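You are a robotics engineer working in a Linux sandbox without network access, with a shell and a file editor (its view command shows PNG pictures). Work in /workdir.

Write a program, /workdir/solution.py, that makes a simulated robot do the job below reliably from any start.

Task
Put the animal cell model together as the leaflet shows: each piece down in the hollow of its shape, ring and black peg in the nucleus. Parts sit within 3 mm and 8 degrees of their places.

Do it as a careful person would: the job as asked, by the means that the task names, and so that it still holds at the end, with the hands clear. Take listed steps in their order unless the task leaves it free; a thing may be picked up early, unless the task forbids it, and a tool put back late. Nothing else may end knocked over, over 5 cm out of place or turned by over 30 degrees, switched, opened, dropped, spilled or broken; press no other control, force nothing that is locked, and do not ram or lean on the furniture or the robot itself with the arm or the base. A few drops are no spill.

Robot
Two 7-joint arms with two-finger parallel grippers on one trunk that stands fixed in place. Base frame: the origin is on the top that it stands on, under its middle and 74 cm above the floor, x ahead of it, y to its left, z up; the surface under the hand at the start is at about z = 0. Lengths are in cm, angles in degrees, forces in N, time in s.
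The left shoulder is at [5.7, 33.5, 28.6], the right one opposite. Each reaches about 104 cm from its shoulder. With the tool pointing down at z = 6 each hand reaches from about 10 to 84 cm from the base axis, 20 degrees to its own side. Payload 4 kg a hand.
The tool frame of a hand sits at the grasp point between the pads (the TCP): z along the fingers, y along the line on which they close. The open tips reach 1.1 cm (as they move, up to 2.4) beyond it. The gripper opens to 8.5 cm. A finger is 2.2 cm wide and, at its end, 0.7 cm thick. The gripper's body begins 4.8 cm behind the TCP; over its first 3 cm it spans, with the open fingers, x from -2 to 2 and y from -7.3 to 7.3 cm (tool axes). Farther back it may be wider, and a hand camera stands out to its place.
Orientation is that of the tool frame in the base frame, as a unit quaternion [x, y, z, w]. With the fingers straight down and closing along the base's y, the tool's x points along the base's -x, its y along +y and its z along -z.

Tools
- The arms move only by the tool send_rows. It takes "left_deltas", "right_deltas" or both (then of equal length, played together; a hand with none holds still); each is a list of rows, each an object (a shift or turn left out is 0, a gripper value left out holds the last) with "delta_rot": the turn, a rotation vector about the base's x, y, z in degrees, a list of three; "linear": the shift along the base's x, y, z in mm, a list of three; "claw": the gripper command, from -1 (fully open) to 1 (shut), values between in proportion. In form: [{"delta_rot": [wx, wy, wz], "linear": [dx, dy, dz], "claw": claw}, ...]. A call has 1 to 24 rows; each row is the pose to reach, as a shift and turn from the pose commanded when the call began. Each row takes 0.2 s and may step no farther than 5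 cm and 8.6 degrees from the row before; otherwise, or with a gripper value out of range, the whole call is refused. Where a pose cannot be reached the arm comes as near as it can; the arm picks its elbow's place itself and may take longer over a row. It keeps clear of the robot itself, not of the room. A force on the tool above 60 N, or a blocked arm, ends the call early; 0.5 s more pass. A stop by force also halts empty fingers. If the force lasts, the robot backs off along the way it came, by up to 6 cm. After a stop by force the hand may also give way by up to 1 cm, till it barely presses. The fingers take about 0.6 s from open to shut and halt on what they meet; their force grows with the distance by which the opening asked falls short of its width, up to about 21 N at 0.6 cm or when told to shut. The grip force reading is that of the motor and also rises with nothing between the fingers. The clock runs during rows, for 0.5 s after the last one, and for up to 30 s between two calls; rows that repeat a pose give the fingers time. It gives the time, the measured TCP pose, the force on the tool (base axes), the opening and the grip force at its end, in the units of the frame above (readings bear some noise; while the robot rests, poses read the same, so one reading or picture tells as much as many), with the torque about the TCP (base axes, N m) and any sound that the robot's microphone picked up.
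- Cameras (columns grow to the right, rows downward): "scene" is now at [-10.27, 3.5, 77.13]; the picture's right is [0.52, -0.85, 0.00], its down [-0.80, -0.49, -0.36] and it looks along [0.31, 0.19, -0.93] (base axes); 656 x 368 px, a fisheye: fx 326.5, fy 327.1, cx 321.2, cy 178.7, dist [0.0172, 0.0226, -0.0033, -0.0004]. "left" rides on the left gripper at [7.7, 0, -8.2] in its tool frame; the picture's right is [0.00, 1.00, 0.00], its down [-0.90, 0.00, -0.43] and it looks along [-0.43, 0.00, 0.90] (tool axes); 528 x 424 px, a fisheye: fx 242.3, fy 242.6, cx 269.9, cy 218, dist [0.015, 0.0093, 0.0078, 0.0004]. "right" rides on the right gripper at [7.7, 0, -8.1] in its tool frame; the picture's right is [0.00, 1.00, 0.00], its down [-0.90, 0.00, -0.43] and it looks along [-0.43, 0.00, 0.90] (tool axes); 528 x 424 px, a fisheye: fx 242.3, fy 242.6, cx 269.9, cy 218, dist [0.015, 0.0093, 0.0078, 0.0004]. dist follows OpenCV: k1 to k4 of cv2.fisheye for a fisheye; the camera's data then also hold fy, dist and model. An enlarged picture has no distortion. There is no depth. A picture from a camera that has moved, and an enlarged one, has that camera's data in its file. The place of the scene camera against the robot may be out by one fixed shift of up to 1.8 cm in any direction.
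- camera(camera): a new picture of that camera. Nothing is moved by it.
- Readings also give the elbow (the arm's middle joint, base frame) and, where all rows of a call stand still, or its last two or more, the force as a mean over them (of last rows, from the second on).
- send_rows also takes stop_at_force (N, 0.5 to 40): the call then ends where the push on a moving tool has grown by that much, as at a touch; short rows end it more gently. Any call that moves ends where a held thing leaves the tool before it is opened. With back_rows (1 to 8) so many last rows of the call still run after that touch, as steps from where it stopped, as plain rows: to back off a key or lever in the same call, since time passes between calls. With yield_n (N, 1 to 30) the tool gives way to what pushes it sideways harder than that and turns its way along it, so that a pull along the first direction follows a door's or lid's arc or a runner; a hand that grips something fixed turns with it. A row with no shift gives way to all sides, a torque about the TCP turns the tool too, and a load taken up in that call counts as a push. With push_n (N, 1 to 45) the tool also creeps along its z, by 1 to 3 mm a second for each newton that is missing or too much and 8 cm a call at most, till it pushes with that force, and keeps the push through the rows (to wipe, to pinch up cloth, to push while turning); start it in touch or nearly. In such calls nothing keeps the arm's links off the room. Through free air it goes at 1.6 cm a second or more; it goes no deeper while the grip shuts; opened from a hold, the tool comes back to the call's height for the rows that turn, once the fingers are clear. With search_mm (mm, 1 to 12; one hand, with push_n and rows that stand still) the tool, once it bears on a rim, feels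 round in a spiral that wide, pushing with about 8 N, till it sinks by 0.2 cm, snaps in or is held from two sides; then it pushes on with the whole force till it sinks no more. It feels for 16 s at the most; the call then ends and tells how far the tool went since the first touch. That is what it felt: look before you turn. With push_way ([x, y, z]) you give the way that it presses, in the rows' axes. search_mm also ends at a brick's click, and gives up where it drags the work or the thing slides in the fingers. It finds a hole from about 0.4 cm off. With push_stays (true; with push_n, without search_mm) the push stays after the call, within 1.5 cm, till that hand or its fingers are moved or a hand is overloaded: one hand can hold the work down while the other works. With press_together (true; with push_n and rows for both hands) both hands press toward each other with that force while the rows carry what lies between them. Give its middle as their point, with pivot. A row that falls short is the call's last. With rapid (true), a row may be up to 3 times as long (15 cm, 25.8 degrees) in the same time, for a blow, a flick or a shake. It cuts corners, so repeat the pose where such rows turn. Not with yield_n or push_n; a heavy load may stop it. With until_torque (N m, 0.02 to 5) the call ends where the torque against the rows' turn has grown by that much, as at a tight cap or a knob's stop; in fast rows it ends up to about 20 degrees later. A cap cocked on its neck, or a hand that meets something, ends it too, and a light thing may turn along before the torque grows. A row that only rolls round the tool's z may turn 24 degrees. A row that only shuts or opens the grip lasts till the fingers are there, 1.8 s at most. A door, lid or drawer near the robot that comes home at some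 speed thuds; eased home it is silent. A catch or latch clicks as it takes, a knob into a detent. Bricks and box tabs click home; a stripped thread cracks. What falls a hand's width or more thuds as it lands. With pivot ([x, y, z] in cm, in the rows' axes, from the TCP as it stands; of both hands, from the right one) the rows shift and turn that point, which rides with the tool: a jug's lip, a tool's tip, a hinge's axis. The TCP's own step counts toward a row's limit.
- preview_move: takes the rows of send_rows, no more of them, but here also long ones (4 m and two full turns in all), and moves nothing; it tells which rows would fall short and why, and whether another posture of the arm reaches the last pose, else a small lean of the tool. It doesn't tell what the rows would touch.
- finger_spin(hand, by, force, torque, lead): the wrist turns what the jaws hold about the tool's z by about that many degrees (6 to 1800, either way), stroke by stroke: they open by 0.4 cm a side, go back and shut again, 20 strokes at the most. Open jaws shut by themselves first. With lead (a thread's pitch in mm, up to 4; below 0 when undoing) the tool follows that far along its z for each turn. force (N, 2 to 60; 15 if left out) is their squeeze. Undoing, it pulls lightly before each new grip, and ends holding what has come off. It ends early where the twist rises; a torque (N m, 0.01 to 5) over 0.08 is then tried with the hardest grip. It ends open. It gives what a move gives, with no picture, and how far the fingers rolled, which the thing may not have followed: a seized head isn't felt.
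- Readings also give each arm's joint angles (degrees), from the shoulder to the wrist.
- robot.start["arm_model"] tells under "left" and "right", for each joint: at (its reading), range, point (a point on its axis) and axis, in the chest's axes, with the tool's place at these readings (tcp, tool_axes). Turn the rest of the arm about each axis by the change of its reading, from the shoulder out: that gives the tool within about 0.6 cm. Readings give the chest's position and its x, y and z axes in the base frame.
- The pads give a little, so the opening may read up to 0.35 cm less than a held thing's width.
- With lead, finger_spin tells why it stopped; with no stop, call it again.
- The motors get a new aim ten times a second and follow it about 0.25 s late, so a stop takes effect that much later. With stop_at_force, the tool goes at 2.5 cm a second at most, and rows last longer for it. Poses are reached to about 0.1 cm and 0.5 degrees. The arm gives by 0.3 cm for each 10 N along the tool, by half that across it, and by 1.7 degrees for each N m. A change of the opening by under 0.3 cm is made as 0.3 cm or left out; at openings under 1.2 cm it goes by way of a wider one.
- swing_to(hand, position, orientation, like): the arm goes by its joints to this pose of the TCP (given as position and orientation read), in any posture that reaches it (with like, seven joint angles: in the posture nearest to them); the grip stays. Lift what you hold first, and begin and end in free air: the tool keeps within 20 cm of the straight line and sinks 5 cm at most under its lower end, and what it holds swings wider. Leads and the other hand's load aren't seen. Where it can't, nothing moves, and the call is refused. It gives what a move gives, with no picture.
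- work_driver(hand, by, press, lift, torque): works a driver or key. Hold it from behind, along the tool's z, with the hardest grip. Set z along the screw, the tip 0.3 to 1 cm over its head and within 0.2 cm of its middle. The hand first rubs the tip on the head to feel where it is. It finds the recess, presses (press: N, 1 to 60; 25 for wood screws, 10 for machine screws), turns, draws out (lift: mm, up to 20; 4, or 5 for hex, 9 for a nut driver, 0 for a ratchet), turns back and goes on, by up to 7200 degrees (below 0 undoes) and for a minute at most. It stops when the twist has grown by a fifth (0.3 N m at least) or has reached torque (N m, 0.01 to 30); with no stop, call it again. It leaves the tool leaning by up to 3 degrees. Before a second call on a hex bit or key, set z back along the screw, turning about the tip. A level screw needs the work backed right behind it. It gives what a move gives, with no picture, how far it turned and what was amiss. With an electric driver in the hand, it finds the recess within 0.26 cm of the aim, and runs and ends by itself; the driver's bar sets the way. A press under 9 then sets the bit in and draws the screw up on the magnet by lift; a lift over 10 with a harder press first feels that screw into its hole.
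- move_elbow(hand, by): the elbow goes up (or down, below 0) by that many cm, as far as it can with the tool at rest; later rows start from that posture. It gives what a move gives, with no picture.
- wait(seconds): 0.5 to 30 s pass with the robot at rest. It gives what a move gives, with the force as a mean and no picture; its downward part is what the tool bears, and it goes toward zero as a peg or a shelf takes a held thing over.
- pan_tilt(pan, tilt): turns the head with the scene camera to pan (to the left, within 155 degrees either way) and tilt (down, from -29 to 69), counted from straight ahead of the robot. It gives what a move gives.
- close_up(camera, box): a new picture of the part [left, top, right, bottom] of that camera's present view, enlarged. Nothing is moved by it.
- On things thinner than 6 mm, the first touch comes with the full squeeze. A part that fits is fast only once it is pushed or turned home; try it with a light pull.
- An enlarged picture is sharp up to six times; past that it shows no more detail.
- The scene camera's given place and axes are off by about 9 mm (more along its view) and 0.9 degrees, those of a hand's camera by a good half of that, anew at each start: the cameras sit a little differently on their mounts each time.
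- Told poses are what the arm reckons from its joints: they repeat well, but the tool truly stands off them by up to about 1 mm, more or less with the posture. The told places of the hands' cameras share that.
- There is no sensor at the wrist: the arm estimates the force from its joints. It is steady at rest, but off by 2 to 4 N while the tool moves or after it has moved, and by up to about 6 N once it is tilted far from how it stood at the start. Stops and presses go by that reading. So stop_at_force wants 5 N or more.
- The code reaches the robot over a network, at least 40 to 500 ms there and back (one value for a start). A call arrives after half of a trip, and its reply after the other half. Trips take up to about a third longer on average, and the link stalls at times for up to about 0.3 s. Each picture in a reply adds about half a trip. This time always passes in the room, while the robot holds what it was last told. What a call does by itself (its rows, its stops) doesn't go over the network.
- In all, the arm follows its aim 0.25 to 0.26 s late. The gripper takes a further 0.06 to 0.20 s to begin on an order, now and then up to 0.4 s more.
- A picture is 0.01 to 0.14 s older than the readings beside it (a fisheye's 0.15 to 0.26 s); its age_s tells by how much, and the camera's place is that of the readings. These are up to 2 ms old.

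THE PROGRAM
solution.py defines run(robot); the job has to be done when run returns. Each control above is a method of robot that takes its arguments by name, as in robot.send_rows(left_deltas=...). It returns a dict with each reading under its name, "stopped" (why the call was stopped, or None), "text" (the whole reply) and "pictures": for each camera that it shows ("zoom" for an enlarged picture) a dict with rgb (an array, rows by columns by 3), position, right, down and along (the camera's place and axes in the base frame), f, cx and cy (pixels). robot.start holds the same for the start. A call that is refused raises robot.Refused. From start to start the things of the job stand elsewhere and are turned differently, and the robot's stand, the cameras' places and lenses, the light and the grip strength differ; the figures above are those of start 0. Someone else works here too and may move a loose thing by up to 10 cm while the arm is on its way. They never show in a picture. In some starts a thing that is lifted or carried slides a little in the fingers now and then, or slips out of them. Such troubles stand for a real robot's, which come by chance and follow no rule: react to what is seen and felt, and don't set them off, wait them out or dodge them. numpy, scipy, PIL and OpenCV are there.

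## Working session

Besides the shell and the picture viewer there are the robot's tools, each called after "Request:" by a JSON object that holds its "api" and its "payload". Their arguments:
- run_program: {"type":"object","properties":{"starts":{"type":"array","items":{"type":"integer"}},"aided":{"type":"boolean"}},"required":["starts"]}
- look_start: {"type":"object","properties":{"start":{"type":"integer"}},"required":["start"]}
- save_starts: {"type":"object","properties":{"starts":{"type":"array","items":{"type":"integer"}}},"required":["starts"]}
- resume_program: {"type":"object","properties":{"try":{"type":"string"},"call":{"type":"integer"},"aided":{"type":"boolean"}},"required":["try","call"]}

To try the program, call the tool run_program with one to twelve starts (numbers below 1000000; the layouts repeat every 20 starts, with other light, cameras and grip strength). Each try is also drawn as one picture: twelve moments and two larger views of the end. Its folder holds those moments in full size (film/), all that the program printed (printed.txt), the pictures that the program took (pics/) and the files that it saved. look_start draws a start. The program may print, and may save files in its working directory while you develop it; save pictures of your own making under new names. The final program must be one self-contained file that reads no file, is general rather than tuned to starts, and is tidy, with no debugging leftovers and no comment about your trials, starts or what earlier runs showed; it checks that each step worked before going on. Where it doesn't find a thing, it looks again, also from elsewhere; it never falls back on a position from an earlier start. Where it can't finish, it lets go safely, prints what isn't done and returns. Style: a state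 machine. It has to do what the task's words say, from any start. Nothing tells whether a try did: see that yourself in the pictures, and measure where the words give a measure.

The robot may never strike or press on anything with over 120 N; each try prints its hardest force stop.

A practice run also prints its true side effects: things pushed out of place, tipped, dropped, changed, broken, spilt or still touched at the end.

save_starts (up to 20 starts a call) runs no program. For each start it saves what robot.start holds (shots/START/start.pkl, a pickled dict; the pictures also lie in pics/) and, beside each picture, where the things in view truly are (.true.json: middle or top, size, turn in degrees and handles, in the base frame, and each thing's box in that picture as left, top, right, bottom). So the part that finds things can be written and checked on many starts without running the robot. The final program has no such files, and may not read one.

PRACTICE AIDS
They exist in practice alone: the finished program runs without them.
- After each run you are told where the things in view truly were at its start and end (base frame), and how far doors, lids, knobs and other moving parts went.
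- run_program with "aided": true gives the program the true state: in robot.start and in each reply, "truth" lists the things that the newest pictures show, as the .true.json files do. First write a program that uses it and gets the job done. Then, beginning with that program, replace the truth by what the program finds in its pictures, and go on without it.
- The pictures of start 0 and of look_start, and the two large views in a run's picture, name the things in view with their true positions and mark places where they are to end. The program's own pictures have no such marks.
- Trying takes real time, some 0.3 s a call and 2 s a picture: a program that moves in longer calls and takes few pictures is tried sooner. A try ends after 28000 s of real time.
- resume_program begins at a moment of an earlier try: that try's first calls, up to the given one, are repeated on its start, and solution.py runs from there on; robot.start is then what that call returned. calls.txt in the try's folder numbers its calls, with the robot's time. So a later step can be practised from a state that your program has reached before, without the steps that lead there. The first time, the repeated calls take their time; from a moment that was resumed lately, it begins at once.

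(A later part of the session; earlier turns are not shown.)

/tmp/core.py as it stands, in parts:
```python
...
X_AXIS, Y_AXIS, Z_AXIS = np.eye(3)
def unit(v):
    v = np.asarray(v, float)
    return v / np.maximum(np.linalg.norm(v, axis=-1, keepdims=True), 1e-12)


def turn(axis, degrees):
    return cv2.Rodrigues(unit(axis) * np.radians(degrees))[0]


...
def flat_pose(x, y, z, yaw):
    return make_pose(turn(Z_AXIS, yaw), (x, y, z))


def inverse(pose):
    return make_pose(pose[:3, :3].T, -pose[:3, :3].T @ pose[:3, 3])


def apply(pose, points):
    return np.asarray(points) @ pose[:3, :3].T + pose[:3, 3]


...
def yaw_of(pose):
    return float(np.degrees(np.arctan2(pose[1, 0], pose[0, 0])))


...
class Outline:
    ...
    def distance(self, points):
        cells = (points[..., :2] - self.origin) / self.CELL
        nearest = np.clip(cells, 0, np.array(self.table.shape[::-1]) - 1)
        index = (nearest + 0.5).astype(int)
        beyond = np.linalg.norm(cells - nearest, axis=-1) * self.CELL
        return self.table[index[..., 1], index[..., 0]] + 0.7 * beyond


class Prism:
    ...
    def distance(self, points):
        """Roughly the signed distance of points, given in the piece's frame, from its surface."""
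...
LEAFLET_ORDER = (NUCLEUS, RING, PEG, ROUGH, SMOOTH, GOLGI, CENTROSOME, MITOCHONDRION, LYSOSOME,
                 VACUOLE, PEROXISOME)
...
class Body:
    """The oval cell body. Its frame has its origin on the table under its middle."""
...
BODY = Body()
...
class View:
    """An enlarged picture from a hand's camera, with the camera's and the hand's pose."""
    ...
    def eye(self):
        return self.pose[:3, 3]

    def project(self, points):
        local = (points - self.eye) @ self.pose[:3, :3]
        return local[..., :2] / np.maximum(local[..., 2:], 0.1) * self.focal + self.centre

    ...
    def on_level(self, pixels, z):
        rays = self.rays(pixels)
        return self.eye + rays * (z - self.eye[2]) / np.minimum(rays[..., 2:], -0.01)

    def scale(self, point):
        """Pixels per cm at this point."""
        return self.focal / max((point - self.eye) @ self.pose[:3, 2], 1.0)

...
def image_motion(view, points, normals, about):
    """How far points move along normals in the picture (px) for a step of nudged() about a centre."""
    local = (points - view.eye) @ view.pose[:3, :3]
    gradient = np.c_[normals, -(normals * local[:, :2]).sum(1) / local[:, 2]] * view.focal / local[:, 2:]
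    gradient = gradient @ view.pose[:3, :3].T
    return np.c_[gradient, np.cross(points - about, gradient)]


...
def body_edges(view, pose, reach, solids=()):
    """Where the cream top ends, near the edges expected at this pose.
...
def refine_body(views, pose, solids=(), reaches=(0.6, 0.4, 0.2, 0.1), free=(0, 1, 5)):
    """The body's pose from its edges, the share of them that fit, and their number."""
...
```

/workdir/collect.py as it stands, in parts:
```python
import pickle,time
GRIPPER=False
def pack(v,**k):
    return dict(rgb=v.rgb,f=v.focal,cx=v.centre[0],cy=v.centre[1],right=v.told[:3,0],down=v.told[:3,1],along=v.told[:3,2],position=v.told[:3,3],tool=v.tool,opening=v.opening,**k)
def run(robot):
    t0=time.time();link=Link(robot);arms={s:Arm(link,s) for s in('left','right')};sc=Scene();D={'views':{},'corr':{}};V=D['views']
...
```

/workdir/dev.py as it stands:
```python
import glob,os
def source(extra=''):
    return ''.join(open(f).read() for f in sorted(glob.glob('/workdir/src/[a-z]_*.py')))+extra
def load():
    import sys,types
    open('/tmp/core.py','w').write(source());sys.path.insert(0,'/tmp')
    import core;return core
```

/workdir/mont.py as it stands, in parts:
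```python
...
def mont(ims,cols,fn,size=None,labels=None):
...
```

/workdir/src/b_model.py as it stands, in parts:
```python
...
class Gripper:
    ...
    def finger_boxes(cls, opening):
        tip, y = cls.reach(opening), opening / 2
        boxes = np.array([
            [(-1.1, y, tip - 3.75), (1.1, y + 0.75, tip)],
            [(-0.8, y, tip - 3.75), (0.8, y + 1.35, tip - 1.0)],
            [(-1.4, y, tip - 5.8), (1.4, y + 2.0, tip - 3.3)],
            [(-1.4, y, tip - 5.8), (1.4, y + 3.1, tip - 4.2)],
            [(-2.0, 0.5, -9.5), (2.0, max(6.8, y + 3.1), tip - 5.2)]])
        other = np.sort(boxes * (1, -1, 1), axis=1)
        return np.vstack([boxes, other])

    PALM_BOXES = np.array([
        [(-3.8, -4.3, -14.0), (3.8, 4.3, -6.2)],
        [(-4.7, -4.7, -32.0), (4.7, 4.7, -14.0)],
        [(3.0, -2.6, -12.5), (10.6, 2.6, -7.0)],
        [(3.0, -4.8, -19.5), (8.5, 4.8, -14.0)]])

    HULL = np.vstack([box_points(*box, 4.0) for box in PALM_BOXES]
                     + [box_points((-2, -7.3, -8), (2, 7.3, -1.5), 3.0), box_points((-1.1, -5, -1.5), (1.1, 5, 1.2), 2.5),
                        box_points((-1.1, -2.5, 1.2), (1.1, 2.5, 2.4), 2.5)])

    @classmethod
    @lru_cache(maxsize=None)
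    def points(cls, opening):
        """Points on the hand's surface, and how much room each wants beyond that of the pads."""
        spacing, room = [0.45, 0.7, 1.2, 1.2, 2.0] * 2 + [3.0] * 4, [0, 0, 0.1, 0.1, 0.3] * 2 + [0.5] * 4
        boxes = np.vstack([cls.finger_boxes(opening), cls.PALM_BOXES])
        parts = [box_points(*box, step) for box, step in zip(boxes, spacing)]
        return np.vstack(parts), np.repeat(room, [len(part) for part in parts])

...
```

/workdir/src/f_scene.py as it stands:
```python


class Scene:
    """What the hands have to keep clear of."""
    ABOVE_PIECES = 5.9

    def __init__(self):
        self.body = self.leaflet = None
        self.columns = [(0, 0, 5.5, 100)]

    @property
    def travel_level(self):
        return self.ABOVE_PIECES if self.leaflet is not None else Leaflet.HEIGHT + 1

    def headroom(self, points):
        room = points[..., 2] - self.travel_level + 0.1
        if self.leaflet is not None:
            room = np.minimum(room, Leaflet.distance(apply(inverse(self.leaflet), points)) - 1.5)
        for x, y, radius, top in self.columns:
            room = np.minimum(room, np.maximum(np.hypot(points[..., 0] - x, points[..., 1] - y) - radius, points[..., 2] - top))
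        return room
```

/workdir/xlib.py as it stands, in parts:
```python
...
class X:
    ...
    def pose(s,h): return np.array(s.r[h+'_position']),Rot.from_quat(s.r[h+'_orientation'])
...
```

View /workdir/v/a.png

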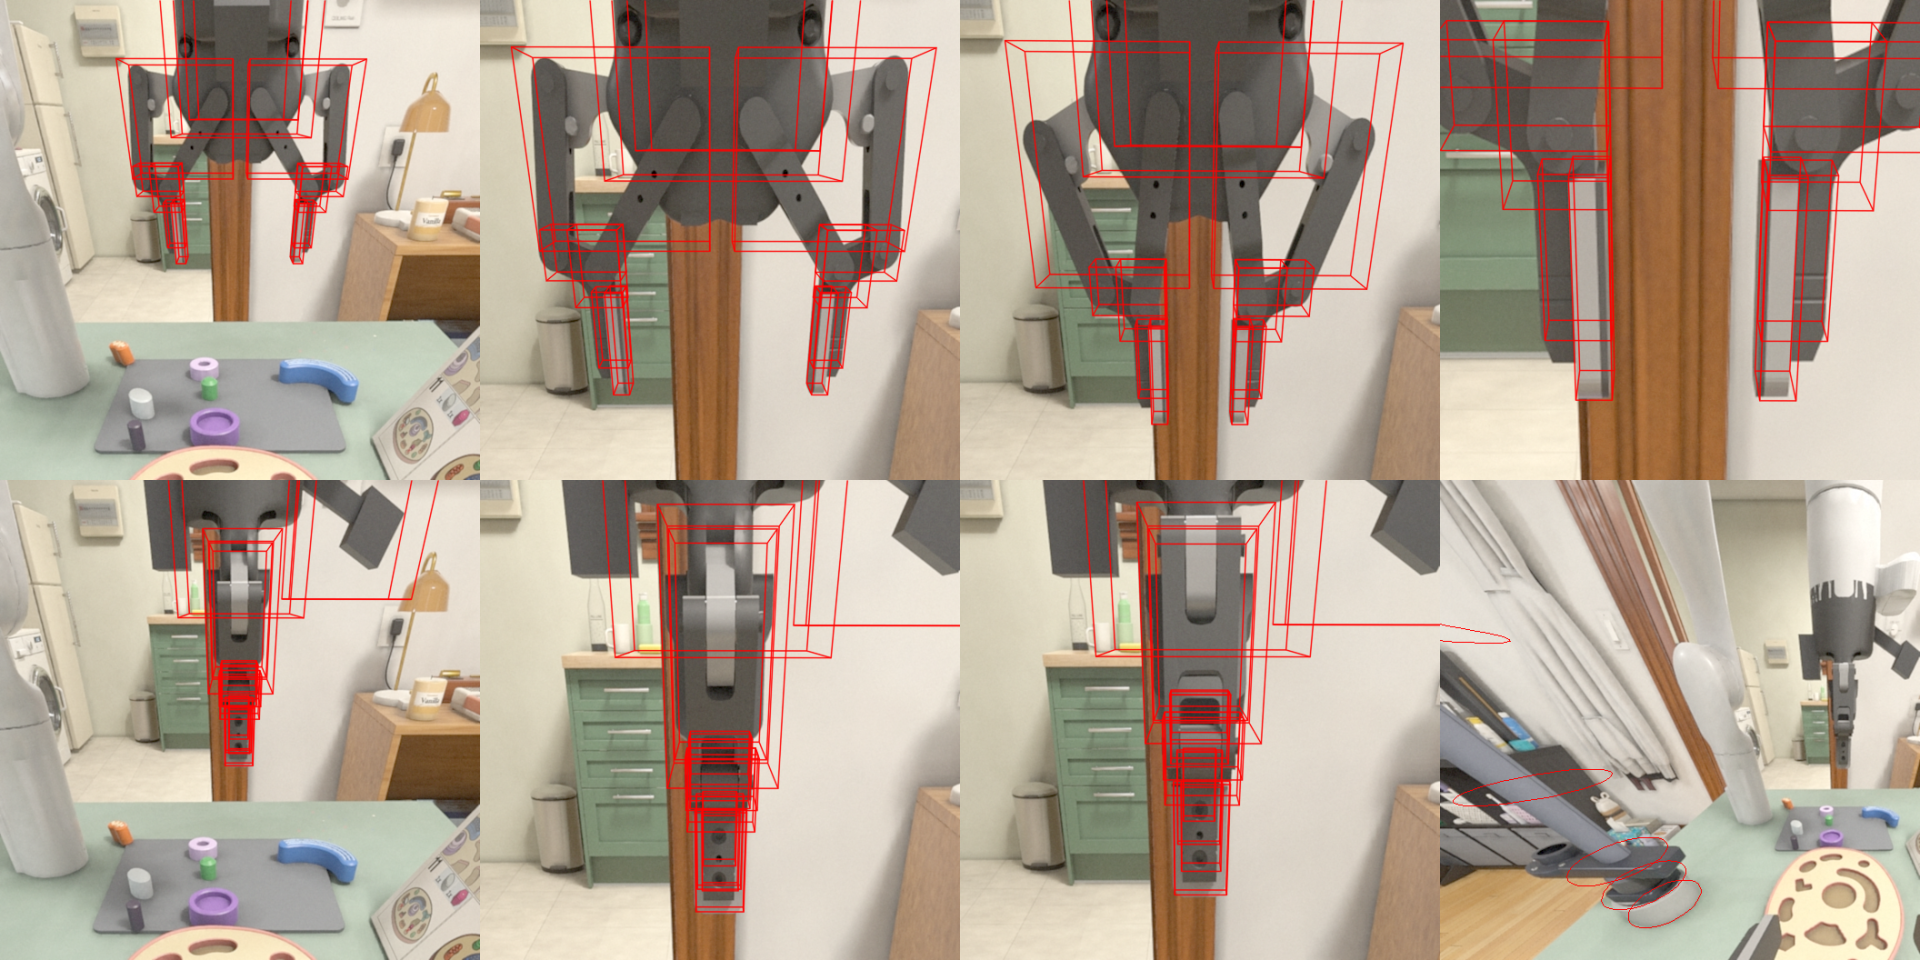

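```bash
cd /workdir && python3 - <<'EOF'
s=open('src/b_model.py').read()
s=s.replace("[(-0.8, y, tip - 3.75), (0.8, y + 1.35, tip - 1.0)]","[(-0.7, y, tip - 3.75), (0.7, y + 1.3, tip - 0.55)]")
s=s.replace("""        [(3.0, -2.6, -12.5), (10.6, 2.6, -7.0)],
        [(3.0, -4.8, -19.5), (8.5, 4.8, -14.0)]])""","""        [(-6.0, -3.8, -15.0), (-3.0, 3.8, -8.4)],
        [(3.0, -2.4, -14.5), (10.2, 2.4, -8.2)],
        [(3.0, -4.8, -26.0), (8.5, 4.8, -17.0)]])""")
s=s.replace("[3.0] * 4","[3.0] * 5").replace("[0.5] * 4","[0.5] * 5")
open('src/b_model.py','w').write(s)
s=open('src/f_scene.py').read().replace("(0, 0, 5.5, 100)","(0, 0, 6.5, 100)");open('src/f_scene.py','w').write(s)
s=open('collect.py').read()
s=s.replace("GRIPPER=False","GRIPPER=False\n_log=open('log.txt','w')\n_print=print\ndef print(*a):_print(*a,file=_log,flush=True)")
open('collect.py','w').write(s)
import dev;open('solution.py','w').write(dev.source(s))
EOF
```

```text
(no output)
```

Request:
{"api": "run_program", "payload": {"starts": [15,20,26,29,38,51], "aided": true}}

```text
start 15: the program ran to its end; ended at 137 s after 151 calls; force stops 0; side effects: none; picture: runs/008_start15/film.png
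truly, at the start (base frame, cm): model nucleus middle [30.7, 22.8, 1.8], turned -24.0 degrees; rough reticulum middle [40.1, 38.3, 1.9], turned -95.0 degrees; smooth reticulum middle [47.3, -28.9, 1.6], turned -56.0 degrees; golgi body middle [30.9, -38.6, 1.9], turned 89.0 degrees; model mitochondrion middle [24.7, 33.3, 1.9], turned -174.0 degrees; model mitochondrion middle [31.0, -28.2, 1.9], turned 93.0 degrees; model mitochondrion middle [23.6, -16.3, 1.8], turned 86.0 degrees; model lysosome middle [44.2, 27.8, 1.9], turned 118.0 degrees; model lysosome middle [38.1, -37.9, 1.9], turned 31.0 degrees; model peroxisome middle [44.7, -39.2, 1.9], turned -138.0 degrees; model vacuole middle [16.1, 45.6, 1.6], turned 144.0 degrees; model centrosome middle [17.9, -23.1, 1.9], turned 34.0 degrees; chromatin ring middle [16.7, 35.6, 1.6], turned -83.0 degrees; model nucleolus middle [29.7, 32.2, 2.2], turned -35.0 degrees; cell model body middle [21.5, 4.7, 1.7], turned 179.0 degrees; leaflet middle [57.5, 2.0, 13.3], turned -90.0 degrees
truly, at the end (base frame, cm): model nucleus middle [30.7, 22.8, 1.8], turned -24.0 degrees; rough reticulum middle [40.1, 38.3, 1.9], turned -95.0 degrees; smooth reticulum middle [47.3, -28.9, 1.6], turned -56.0 degrees; golgi body middle [30.9, -38.6, 1.9], turned 89.0 degrees; model mitochondrion middle [24.7, 33.3, 1.9], turned -174.0 degrees; model mitochondrion middle [31.0, -28.2, 1.9], turned 93.0 degrees; model mitochondrion middle [23.6, -16.3, 1.8], turned 86.0 degrees; model lysosome middle [44.2, 27.8, 1.9], turned 118.0 degrees; model lysosome middle [38.1, -37.9, 1.9], turned 31.0 degrees; model peroxisome middle [44.7, -39.2, 1.9], turned -138.0 degrees; model vacuole middle [16.1, 45.6, 1.6], turned 144.0 degrees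; model centrosome middle [17.9, -23.1, 1.9], turned 34.0 degrees; chromatin ring middle [16.7, 35.6, 1.6], turned -83.0 degrees; model nucleolus middle [29.7, 32.2, 2.2], turned -35.0 degrees; cell model body middle [21.5, 4.7, 1.7], turned 179.0 degrees; parts board middle [30.6, 33.1, 0.3], turned -87.0 degrees

start 20: the program ran to its end; ended at 167 s after 167 calls; force stops 0; side effects: none; picture: runs/008_start20/film.png
truly, at the start (base frame, cm): model nucleus middle [29.7, 44.6, 1.8], turned 115.0 degrees; rough reticulum middle [41.4, 46.4, 1.9], turned -28.0 degrees; smooth reticulum middle [35.2, -27.6, 1.9], turned 87.0 degrees; golgi body middle [43.9, -29.5, 1.9], turned -120.0 degrees; model mitochondrion middle [26.1, 31.3, 1.9], turned -89.0 degrees; model mitochondrion middle [46.2, -15.6, 1.9], turned -78.0 degrees; model mitochondrion middle [22.2, -21.4, 1.9], turned -16.0 degrees; model lysosome middle [41.6, 38.6, 1.9], turned 100.0 degrees; model lysosome middle [30.5, -23.5, 1.9], turned -90.0 degrees; model peroxisome middle [50.8, -30.5, 1.3], turned 9.0 degrees; model vacuole middle [20.2, 49.7, 1.6], turned 118.0 degrees; model centrosome middle [41.7, -38.5, 1.3], turned 41.0 degrees; chromatin ring middle [19.7, 27.1, 1.4], turned 145.0 degrees; model nucleolus middle [48.3, 31.9, 2.2], turned 0.0 degrees; cell model body middle [25.6, 6.4, 1.7], turned -168.0 degrees; leaflet middle [61.8, 8.8, 13.3], turned -90.0 degrees
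truly, at the end (base frame, cm): model nucleus middle [29.7, 44.6, 1.8], turned 115.0 degrees; rough reticulum middle [41.4, 46.4, 1.9], turned -28.0 degrees; smooth reticulum middle [35.2, -27.6, 1.9], turned 87.0 degrees; golgi body middle [43.9, -29.5, 1.9], turned -120.0 degrees; model mitochondrion middle [26.1, 31.3, 1.9], turned -89.0 degrees; model mitochondrion middle [46.2, -15.6, 1.9], turned -78.0 degrees; model mitochondrion middle [22.2, -21.4, 1.9], turned -16.0 degrees; model lysosome middle [41.6, 38.6, 1.9], turned 100.0 degrees; model lysosome middle [30.5, -23.5, 1.9], turned -90.0 degrees; model peroxisome middle [50.8, -30.5, 1.3], turned 9.0 degrees; model vacuole middle [20.2, 49.7, 1.6], turned 118.0 degrees; model centrosome middle [41.7, -38.5, 1.3], turned 41.0 degrees; chromatin ring middle [19.7, 27.1, 1.4], turned 145.0 degrees; model nucleolus middle [48.3, 31.9, 2.2], turned 0.0 degrees; cell model body middle [25.6, 6.4, 1.7], turned -168.0 degrees; parts board middle [35.2, 36.9, 0.3], turned -93.0 degrees

start 26: the program ran to its end; ended at 154 s after 154 calls; force stops 0; side effects: none; picture: runs/008_start26/film.png
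truly, at the start (base frame, cm): model nucleus middle [38.1, 27.2, 1.8], turned 100.0 degrees; rough reticulum middle [45.6, 43.3, 1.9], turned -109.0 degrees; smooth reticulum middle [31.6, -23.4, 1.9], turned 156.0 degrees; golgi body middle [51.6, -30.7, 1.6], turned -1.0 degrees; model mitochondrion middle [50.4, 32.4, 1.9], turned -48.0 degrees; model mitochondrion middle [50.9, -24.9, 1.6], turned 150.0 degrees; model mitochondrion middle [34.4, -36.5, 1.7], turned -71.0 degrees; model lysosome middle [37.8, 38.4, 1.9], turned -123.0 degrees; model lysosome middle [43.2, -32.6, 1.9], turned -46.0 degrees; model peroxisome middle [38.4, -28.6, 1.9], turned -28.0 degrees; model vacuole middle [25.9, 35.5, 1.9], turned -101.0 degrees; model centrosome middle [22.9, -29.7, 1.9], turned 55.0 degrees; chromatin ring middle [21.0, 44.3, 1.4], turned -118.0 degrees; model nucleolus middle [51.7, 23.4, 0.8], turned -168.0 degrees; cell model body middle [33.7, 6.2, 1.7], turned -89.0 degrees; leaflet middle [62.5, 7.0, 13.3], turned -90.0 degrees
truly, at the end (base frame, cm): model nucleus middle [38.1, 27.2, 1.8], turned 100.0 degrees; rough reticulum middle [45.6, 43.3, 1.9], turned -109.0 degrees; smooth reticulum middle [31.6, -23.4, 1.9], turned 156.0 degrees; golgi body middle [51.6, -30.7, 1.6], turned -1.0 degrees; model mitochondrion middle [50.4, 32.4, 1.9], turned -48.0 degrees; model mitochondrion middle [50.9, -24.9, 1.6], turned 150.0 degrees; model mitochondrion middle [34.4, -36.5, 1.7], turned -71.0 degrees; model lysosome middle [37.8, 38.4, 1.9], turned -123.0 degrees; model lysosome middle [43.2, -32.6, 1.9], turned -46.0 degrees; model peroxisome middle [38.4, -28.6, 1.9], turned -28.0 degrees; model vacuole middle [25.9, 35.5, 1.9], turned -101.0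 degrees; model centrosome middle [22.9, -29.7, 1.9], turned 55.0 degrees; chromatin ring middle [21.0, 44.3, 1.4], turned -118.0 degrees; model nucleolus middle [51.7, 23.4, 0.8], turned -168.0 degrees; cell model body middle [33.7, 6.2, 1.7], turned -89.0 degrees; parts board middle [36.1, 37.4, 0.3], turned -91.0 degrees

start 29: the program ran to its end; ended at 166 s after 163 calls; force stops 0; side effects: none; picture: runs/008_start29/film.png
truly, at the start (base frame, cm): model nucleus middle [33.9, 19.3, 1.8], turned 82.0 degrees; rough reticulum middle [38.5, 37.3, 1.9], turned 101.0 degrees; smooth reticulum middle [43.3, -30.7, 1.9], turned -9.0 degrees; golgi body middle [43.0, -41.2, 1.9], turned -70.0 degrees; model mitochondrion middle [30.9, 31.2, 1.9], turned 36.0 degrees; model mitochondrion middle [29.7, -23.7, 1.9], turned -60.0 degrees; model mitochondrion middle [25.6, -47.4, 1.1], turned -159.0 degrees; model lysosome middle [43.2, 23.4, 1.9], turned -68.0 degrees; model lysosome middle [25.5, -33.5, 1.9], turned -90.0 degrees; model peroxisome middle [30.6, -41.3, 1.9], turned 123.0 degrees; model vacuole middle [18.2, 30.7, 1.9], turned -99.0 degrees; model centrosome middle [22.3, -21.6, 1.9], turned -39.0 degrees; chromatin ring middle [22.0, 16.8, 1.6], turned 33.0 degrees; model nucleolus middle [23.0, 25.3, 2.2], turned -42.0 degrees; cell model body middle [25.9, -1.9, 1.7], turned -168.0 degrees; leaflet middle [57.5, -3.0, 13.3], turned -90.0 degrees
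truly, at the end (base frame, cm): model nucleus middle [33.9, 19.3, 1.8], turned 82.0 degrees; rough reticulum middle [38.5, 37.3, 1.9], turned 101.0 degrees; smooth reticulum middle [43.3, -30.7, 1.9], turned -9.0 degrees; golgi body middle [43.0, -41.2, 1.9], turned -70.0 degrees; model mitochondrion middle [30.9, 31.2, 1.9], turned 36.0 degrees; model mitochondrion middle [29.7, -23.7, 1.9], turned -60.0 degrees; model mitochondrion middle [25.6, -47.4, 1.1], turned -159.0 degrees; model lysosome middle [43.2, 23.4, 1.9], turned -68.0 degrees; model lysosome middle [25.5, -33.5, 1.9], turned -90.0 degrees; model peroxisome middle [30.6, -41.3, 1.9], turned 123.0 degrees; model vacuole middle [18.2, 30.7, 1.9], turned -99.0 degrees; model centrosome middle [22.3, -21.6, 1.9], turned -39.0 degrees; chromatin ring middle [22.0, 16.8, 1.6], turned 33.0 degrees; model nucleolus middle [23.0, 25.3, 2.2], turned -42.0 degrees; cell model body middle [25.9, -1.9, 1.7], turned -168.0 degrees; parts board middle [30.0, -33.5, 0.3], turned -90.0 degrees

start 38: the program ran to its end; ended at 174 s after 153 calls; force stops 0; side effects: none; picture: runs/008_start38/film.png
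truly, at the start (base frame, cm): model nucleus middle [33.4, 31.5, 1.8], turned 43.0 degrees; rough reticulum middle [41.0, 51.0, 1.9], turned -83.0 degrees; smooth reticulum middle [27.6, -11.0, 1.9], turned 162.0 degrees; golgi body middle [32.1, -25.6, 1.9], turned 0.0 degrees; model mitochondrion middle [30.5, 52.0, 1.9], turned -13.0 degrees; model mitochondrion middle [43.9, -1.8, 1.3], turned -88.0 degrees; model mitochondrion middle [19.5, -22.4, 1.9], turned -166.0 degrees; model lysosome middle [20.7, 40.3, 1.9], turned 54.0 degrees; model lysosome middle [25.5, -18.5, 1.9], turned -90.0 degrees; model peroxisome middle [46.4, -28.3, 1.3], turned 15.0 degrees; model vacuole middle [18.2, 51.7, 1.9], turned -106.0 degrees; model centrosome middle [16.7, -11.7, 1.9], turned -157.0 degrees; chromatin ring middle [24.2, 32.4, 1.6], turned 103.0 degrees; model nucleolus middle [46.5, 38.0, 0.8], turned -95.0 degrees; cell model body middle [22.4, 12.9, 1.7], turned 4.0 degrees; leaflet middle [56.8, 8.2, 13.3], turned -89.0 degrees
truly, at the end (base frame, cm): model nucleus middle [33.4, 31.5, 1.8], turned 43.0 degrees; rough reticulum middle [41.0, 51.0, 1.9], turned -83.0 degrees; smooth reticulum middle [27.6, -11.0, 1.9], turned 162.0 degrees; golgi body middle [32.1, -25.6, 1.9], turned 0.0 degrees; model mitochondrion middle [30.5, 52.0, 1.9], turned -13.0 degrees; model mitochondrion middle [43.9, -1.8, 1.3], turned -88.0 degrees; model mitochondrion middle [19.5, -22.4, 1.9], turned -166.0 degrees; model lysosome middle [20.7, 40.3, 1.9], turned 54.0 degrees; model lysosome middle [25.5, -18.5, 1.9], turned -90.0 degrees; model peroxisome middle [46.4, -28.3, 1.3], turned 15.0 degrees; model vacuole middle [18.2, 51.7, 1.9], turned -106.0 degrees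; model centrosome middle [16.7, -11.7, 1.9], turned -157.0 degrees; chromatin ring middle [24.2, 32.4, 1.6], turned 103.0 degrees; model nucleolus middle [46.5, 38.0, 0.8], turned -95.0 degrees; cell model body middle [22.4, 12.9, 1.7], turned 4.0 degrees; parts board middle [30.1, 41.5, 0.3], turned -92.0 degrees

start 51: the program ran to its end; ended at 139 s after 153 calls; force stops 0; side effects: none; picture: runs/008_start51/film.png
truly, at the start (base frame, cm): model nucleus middle [30.7, 46.8, 1.8], turned 81.0 degrees; rough reticulum middle [15.4, 52.4, 1.8], turned 168.0 degrees; smooth reticulum middle [42.1, -16.9, 1.9], turned -167.0 degrees; golgi body middle [37.9, -25.3, 1.9], turned -122.0 degrees; model mitochondrion middle [31.4, 55.6, 1.3], turned -135.0 degrees; model mitochondrion middle [32.2, -14.7, 1.9], turned 117.0 degrees; model mitochondrion middle [22.9, -28.6, 1.9], turned 77.0 degrees; model lysosome middle [44.7, 29.7, 1.9], turned -134.0 degrees; model lysosome middle [45.5, -27.9, 1.3], turned 97.0 degrees; model peroxisome middle [29.5, -28.9, 1.9], turned 44.0 degrees; model vacuole middle [20.8, 41.6, 1.9], turned -5.0 degrees; model centrosome middle [14.3, -9.8, 1.7], turned 135.0 degrees; chromatin ring middle [39.0, 32.7, 1.6], turned 2.0 degrees; model nucleolus middle [23.0, 33.7, 2.2], turned 113.0 degrees; cell model body middle [26.9, 11.4, 1.7], turned 165.0 degrees; parts board middle [29.2, -19.0, 0.3], turned -92.0 degrees
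truly, at the end (base frame, cm): model nucleus middle [30.7, 46.8, 1.8], turned 81.0 degrees; rough reticulum middle [15.4, 52.4, 1.8], turned 168.0 degrees; smooth reticulum middle [42.1, -16.9, 1.9], turned -167.0 degrees; golgi body middle [37.9, -25.3, 1.9], turned -122.0 degrees; model mitochondrion middle [31.4, 55.6, 1.3], turned -135.0 degrees; model mitochondrion middle [32.2, -14.7, 1.9], turned 117.0 degrees; model mitochondrion middle [22.9, -28.6, 1.9], turned 77.0 degrees; model lysosome middle [44.7, 29.7, 1.9], turned -134.0 degrees; model lysosome middle [45.5, -27.9, 1.3], turned 97.0 degrees; model peroxisome middle [29.5, -28.9, 1.9], turned 44.0 degrees; model vacuole middle [20.8, 41.6, 1.9], turned -5.0 degrees; model centrosome middle [14.3, -9.8, 1.7], turned 135.0 degrees; chromatin ring middle [39.0, 32.7, 1.6], turned 2.0 degrees; model nucleolus middle [23.0, 33.7, 2.2], turned 113.0 degrees; cell model body middle [26.9, 11.4, 1.7], turned 165.0 degrees; parts board middle [31.0, 41.2, 0.3], turned -90.0 degrees
```

```bash
cd /workdir; for d in runs/008_*; do echo $d; grep "NO VIEW\|^cal \|^body\|^real\|False\|refused" $d/log.txt; done
```

```text
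runs/008_start15
body [21.11551044  5.16276907  0.        ] 178.81614673592597 0.31899641577060933 178
cal [-0.374  0.252 -0.539 -0.004 -0.006 -0.012] [ 2.156e+01  4.650e+00 -1.000e-02] 179.37126908328463 0.04763713256621782
cal [-0.517 -0.019  0.65  -0.     0.012 -0.006] [21.62  4.63 -0.  ] 178.75894109707573 0.03954860367807628
real 106.11457991600037 clock 136.9
runs/008_start20
body [25.43930552  5.97033503  0.        ] -168.4701458631181 0.25985663082437277 145
cal [-0.053  0.366 -0.711 -0.007  0.01  -0.019] [2.555e+01 6.350e+00 1.000e-02] -167.29200662163848 0.044179590724164254
cal [ 0.222  0.41   0.116 -0.006  0.006 -0.003] [25.57  6.31  0.07] -168.5293232636337 0.03584039209476503
real 125.92877721786499 clock 167.4
runs/008_start26
body [34.09284523  6.15436283  0.        ] -88.30086101055402 0.34767025089605735 194
cal [ 0.045 -0.21  -0.446 -0.004  0.003  0.002] [ 3.383e+01  6.210e+00 -2.000e-02] -88.73859448832539 0.04434044829861963
p24_4 NO VIEW
cal [ 0.257  0.347 -0.085  0.007  0.002 -0.   ] [ 3.385e+01  6.270e+00 -2.000e-02] -89.42938453078015 0.036685778693675605
real 110.39047598838806 clock 154.4
runs/008_start29
body [26.48723964 -2.23625674  0.        ] -168.26788008050508 0.5197132616487455 290
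cal [-0.104  0.785  0.271  0.005 -0.003  0.004] [25.85 -1.9  -0.08] -168.54135864941 0.0424926765419775
cal [ 0.493  0.016 -0.009  0.004  0.016 -0.012] [25.89 -2.   -0.  ] -168.06082724531228 0.037258630794462205
real 121.28319525718689 clock 166.1
runs/008_start38
body [21.28501123 12.64945909  0.        ] 3.3799811590799567 0.46774193548387094 261
cal [-0.159  0.5    0.522 -0.008  0.002  0.002] [22.34 13.   -0.04] 3.4156980218566213 0.03503016622484603
cal [-0.102 -0.345 -0.38  -0.002  0.007 -0.01 ] [22.39 13.19  0.05] 2.942879618423447 0.03832407111937105
real 121.62950015068054 clock 173.7
runs/008_start51
body [26.96548116 11.52495795  0.        ] 164.67652450329115 0.4175627240143369 233
cal [ 0.223 -0.167 -0.581 -0.001 -0.006 -0.01 ] [26.76 11.33  0.11] 165.13559901766376 0.04556306405594624
cal [-0.178  0.751 -1.044  0.003 -0.004  0.028] [26.81 11.14  0.07] 163.29793292311876 0.043568997664948976
real 109.45396590232849 clock 139.0
```

```bash
cd /workdir && cat > data.py <<'EOF'
import dev;dev.load();from core import *
import pickle,glob,time;from mont import *
RUNS={int(f.split('start')[1].split('/')[0]):f for f in sorted(glob.glob('runs/00[678]*/data.pkl'))}
def load(s):
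    D=pickle.load(open(RUNS[s],'rb'))
    D['V']={k:View(p,D['corr'][p['side']][0],p['tool'],p['opening']) for k,p in D['views'].items()}
    return D
EOF
cat > t_res.py <<'EOF'
from data import *
acc={};
for s in RUNS:
    D=load(s)
    for k,v in D['V'].items():
        if not k.startswith('cal'):continue
        T,q,n=refine_body([v],D['corr'][D['views'][k]['side']][1],free=range(6),reaches=(.3,.2,.15,.1))
        m,nn,px,_=body_edges(v,T,.2);w=apply(inverse(T),v.on_level(px,apply(T,m)[:,2:]))
        idx=np.linalg.norm(m[:,None]-BODY.edge_points,axis=2).argmin(1);r=((w-m)*BODY.edge_outward[idx]).sum(1)
        rim=idx<160;print(s,k,round(v.scale(T[:3,3]),1),r[rim].mean().round(3),r[rim].std().round(3),r[~rim].mean().round(3),r[~rim].std().round(3)) if s in(15,51) else 0
        for i,x in zip(idx,r):acc.setdefault(i,[]).append(x)
im=np.full((760,1000,3),255,np.uint8)
for i,x in acc.items():
    p=BODY.edge_points[i,:2]*(30,-30)+(500,380);o=BODY.edge_outward[i,:2]*(1,-1);m=np.median(x)
    cv2.line(im,tuple(p.astype(int)),tuple((p+o*m*300).astype(int)),(255,0,0) if m>0 else (0,0,255),1);cv2.circle(im,tuple(p.astype(int)),1,(0,0,0),-1)
mont([im],1,'v/a.png');print(np.mean([np.std(x) for x in acc.values()]))
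EOF
python3 t_res.py
```

```text
15 cal_left_0 11.2 0.018 0.036 0.046 0.031
15 cal_left_1 18.1 0.023 0.042 0.047 0.034
15 cal_left_2 11.8 0.029 0.045 0.052 0.044
15 cal_left_3 19.0 0.043 0.059 0.042 0.036
15 cal_right_0 11.7 0.011 0.027 0.047 0.035
15 cal_right_1 18.0 0.02 0.04 0.032 0.025
15 cal_right_2 11.8 0.006 0.015 0.055 0.042
15 cal_right_3 19.8 0.028 0.042 0.035 0.039
51 cal_left_0 11.1 0.007 0.019 0.049 0.041
51 cal_left_1 18.2 0.011 0.042 0.037 0.032
51 cal_left_2 11.5 0.019 0.039 0.053 0.046
51 cal_left_3 18.1 0.007 0.029 0.029 0.029
51 cal_right_0 11.3 0.007 0.021 0.053 0.037
51 cal_right_1 16.9 0.018 0.043 0.042 0.034
51 cal_right_2 11.2 0.004 0.013 0.057 0.041
51 cal_right_3 18.5 0.011 0.029 0.032 0.025
0.025510604789374672
```

View /workdir/v/a.png

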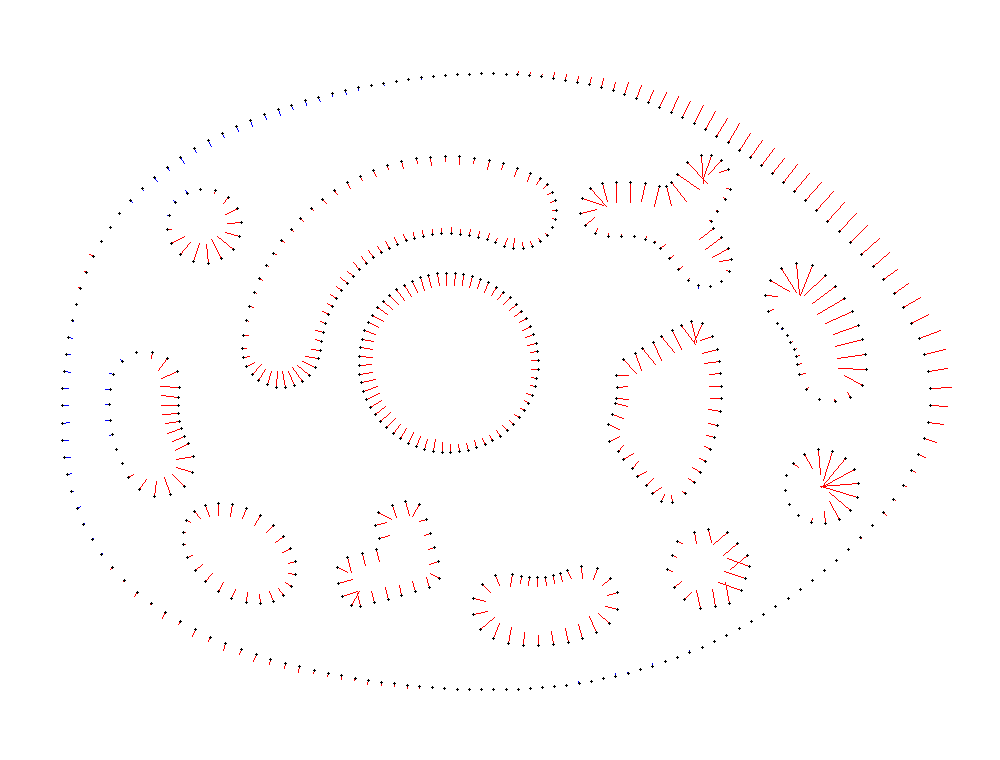

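```bash
cd /workdir && cat > ba.py <<'EOF'
from data import *
import scipy.sparse as sp
H=[(kind,h) for kind in LEAFLET_ORDER for h in kind.hollows]
E=BODY.edge_points;O=BODY.edge_outward;rim=np.arange(len(E))<160
own=np.array([np.argmin([abs(k.solid.outline.distance((p[:2]-h[:2])@turn(Z_AXIS,h[2])[:2,:2])-.19) for k,h in H]) for p in E])
G=np.zeros((len(E),3*len(H)+36))
for i,p in enumerate(E):
    if rim[i]:
        t=np.arctan2(p[1],p[0])%(2*np.pi);I=np.eye(36);cs=CubicSpline(np.linspace(0,2*np.pi,37),np.vstack([I,I[:1]]),bc_type='periodic');G[i,3*len(H):]=cs(t)*(unit(p[:2])@O[i,:2])
    else:
        j=own[i];d=p[:2]-H[j][1][:2];G[i,3*j:3*j+3]=[O[i,0],O[i,1],-d[1]*O[i,0]+d[0]*O[i,1]]
ng=G.shape[1];rows=[];rhs=[];prior=list(np.r_[np.tile([1,1,3.],len(H)),np.ones(36)]*2);blocks=[];meta=[]
for s in RUNS:
    D=load(s)
    for side in('left','right'):
        B=D['corr'][side][1];B=flat_pose(*B[:2,3],0,yaw_of(B));c0=len(prior);prior+=[1/.6]*3+[1/.012]*3+[.01,.01,1/.05,.01]
        for k,v in D['V'].items():
            if not k.startswith('cal_'+side):continue
            T,q,n=refine_body([v],B,free=range(6),reaches=(.3,.2,.15,.1));m,nn,px,_=body_edges(v,T,.2);idx=np.linalg.norm(m[:,None]-E,axis=2).argmin(1)
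            P=apply(B,m);sc=v.scale(P.mean(0));r=((px-v.project(P))*nn).sum(1)/sc
            Jb=image_motion(v,P,nn,B[:3,3])/sc;Jc=-image_motion(v,P,nn,v.eye)/sc;Jc=np.c_[Jc[:,:3]@v.pose[:3,:3],Jc[:,3:]@v.pose[:3,:3]]
            out=(Jb[:,:3]*(O[idx]@B[:3,:3].T)).sum(1);v0=len(prior);prior+=[1/.04]*3+[1/.0015]*3+[1/.1,1/.03];meta.append((v0,sc))
            blocks.append((r,[(0,G[idx]*out[:,None]),(c0,np.c_[Jc,Jb[:,[0,1,2,5]]]),(v0,np.c_[Jc,out*~rim[idx],out*rim[idx]])]))
N=len(prior);A=[]
for r,parts in blocks:
    a=np.zeros((len(r),N),np.float32)
    for c,J in parts:a[:,c:c+J.shape[1]]=J
    A.append(sp.csr_matrix(a,dtype=float))
A=sp.vstack(A).tocsr();b=np.concatenate([r for r,_ in blocks]);w=np.ones(len(b));prior=np.array(prior)
for it in range(6):
    W=w/.04**2;x=np.linalg.solve((A.T@sp.diags(W)@A).toarray()+np.diag(prior**2),A.T@(W*b));r=b-A@x;w=1/(1+(r/.04)**2)
print('median',np.median(abs(r)),np.median(abs(b)))
for j,(k,h) in enumerate(H):print(k.name,x[3*j:3*j+3].round(3),(round(h[0]+x[3*j],2),round(h[1]+x[3*j+1],2),round(h[2]+np.degrees(x[3*j+2])*(k.symmetry>0),1)))
print(list((np.array(Body.RADII)+x[3*len(H):ng]).round(2)))
M=np.array([(sc,*x[v0:v0+8]) for v0,sc in meta]);print(M[M[:,0]<14].mean(0).round(3),M[M[:,0]>14].mean(0).round(3),M.std(0).round(4))
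EOF
python3 ba.py | sed 's/np.float64//g'
```

```text
median 0.007516618486797326 0.04050322603458571
nucleus [-0.067 -0.002 -0.035] ((-1.78), (0.57), (0.0))
rough reticulum [-0.09  -0.016  0.004] ((-4.63), (5.38), (30.6))
smooth reticulum [-0.086  0.027  0.004] ((5.11), (5.32), (0.3))
golgi body [-0.049  0.033  0.005] ((5.47), (-0.94), (-99.4))
centrosome [-0.032 -0.017  0.005] ((-3.92), (-5.82), (15.6))
mitochondrion [-0.057  0.058  0.008] ((10.71), (1.74), (-64.4))
mitochondrion [-0.02   0.014  0.005] ((1.53), (-7.7), (185.6))
mitochondrion [-0.048 -0.056  0.007] ((-11.86), (-1.57), (100.7))
lysosome [-0.049  0.058 -0.   ] ((10.69), (-3.5), (0.0))
lysosome [-0.089 -0.048 -0.   ] ((-9.94), (5.08), (0.0))
vacuole [-0.028 -0.04   0.011] ((-8.72), (-5.82), (-34.1))
peroxisome [-0.033  0.042  0.006] ((6.91), (-6.24), (10.6))
[(14.45), (13.84), (12.83), (11.95), (11.33), (10.9), (10.58), (10.36), (10.23), (10.2), (10.3), (10.56), (11.0), (11.63), (12.44), (13.31), (13.99), (14.32), (14.49), (14.7), (14.66), (14.08), (13.13), (12.15), (11.35), (10.79), (10.47), (10.34), (10.38), (10.56), (10.86), (11.28), (11.83), (12.55), (13.42), (14.23)]
[ 1.2441e+01  2.0000e-03  1.1000e-02 -3.7000e-02  0.0000e+00  0.0000e+00
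  0.0000e+00  4.7000e-02 -0.0000e+00] [ 2.1136e+01 -2.0000e-03 -1.1000e-02  3.7000e-02 -0.0000e+00 -0.0000e+00
 -0.0000e+00  2.3000e-02  0.0000e+00] [4.4063e+00 1.1500e-02 1.5200e-02 3.9400e-02 9.0000e-04 1.1000e-03
 5.0000e-04 1.3200e-02 7.1000e-03]
```

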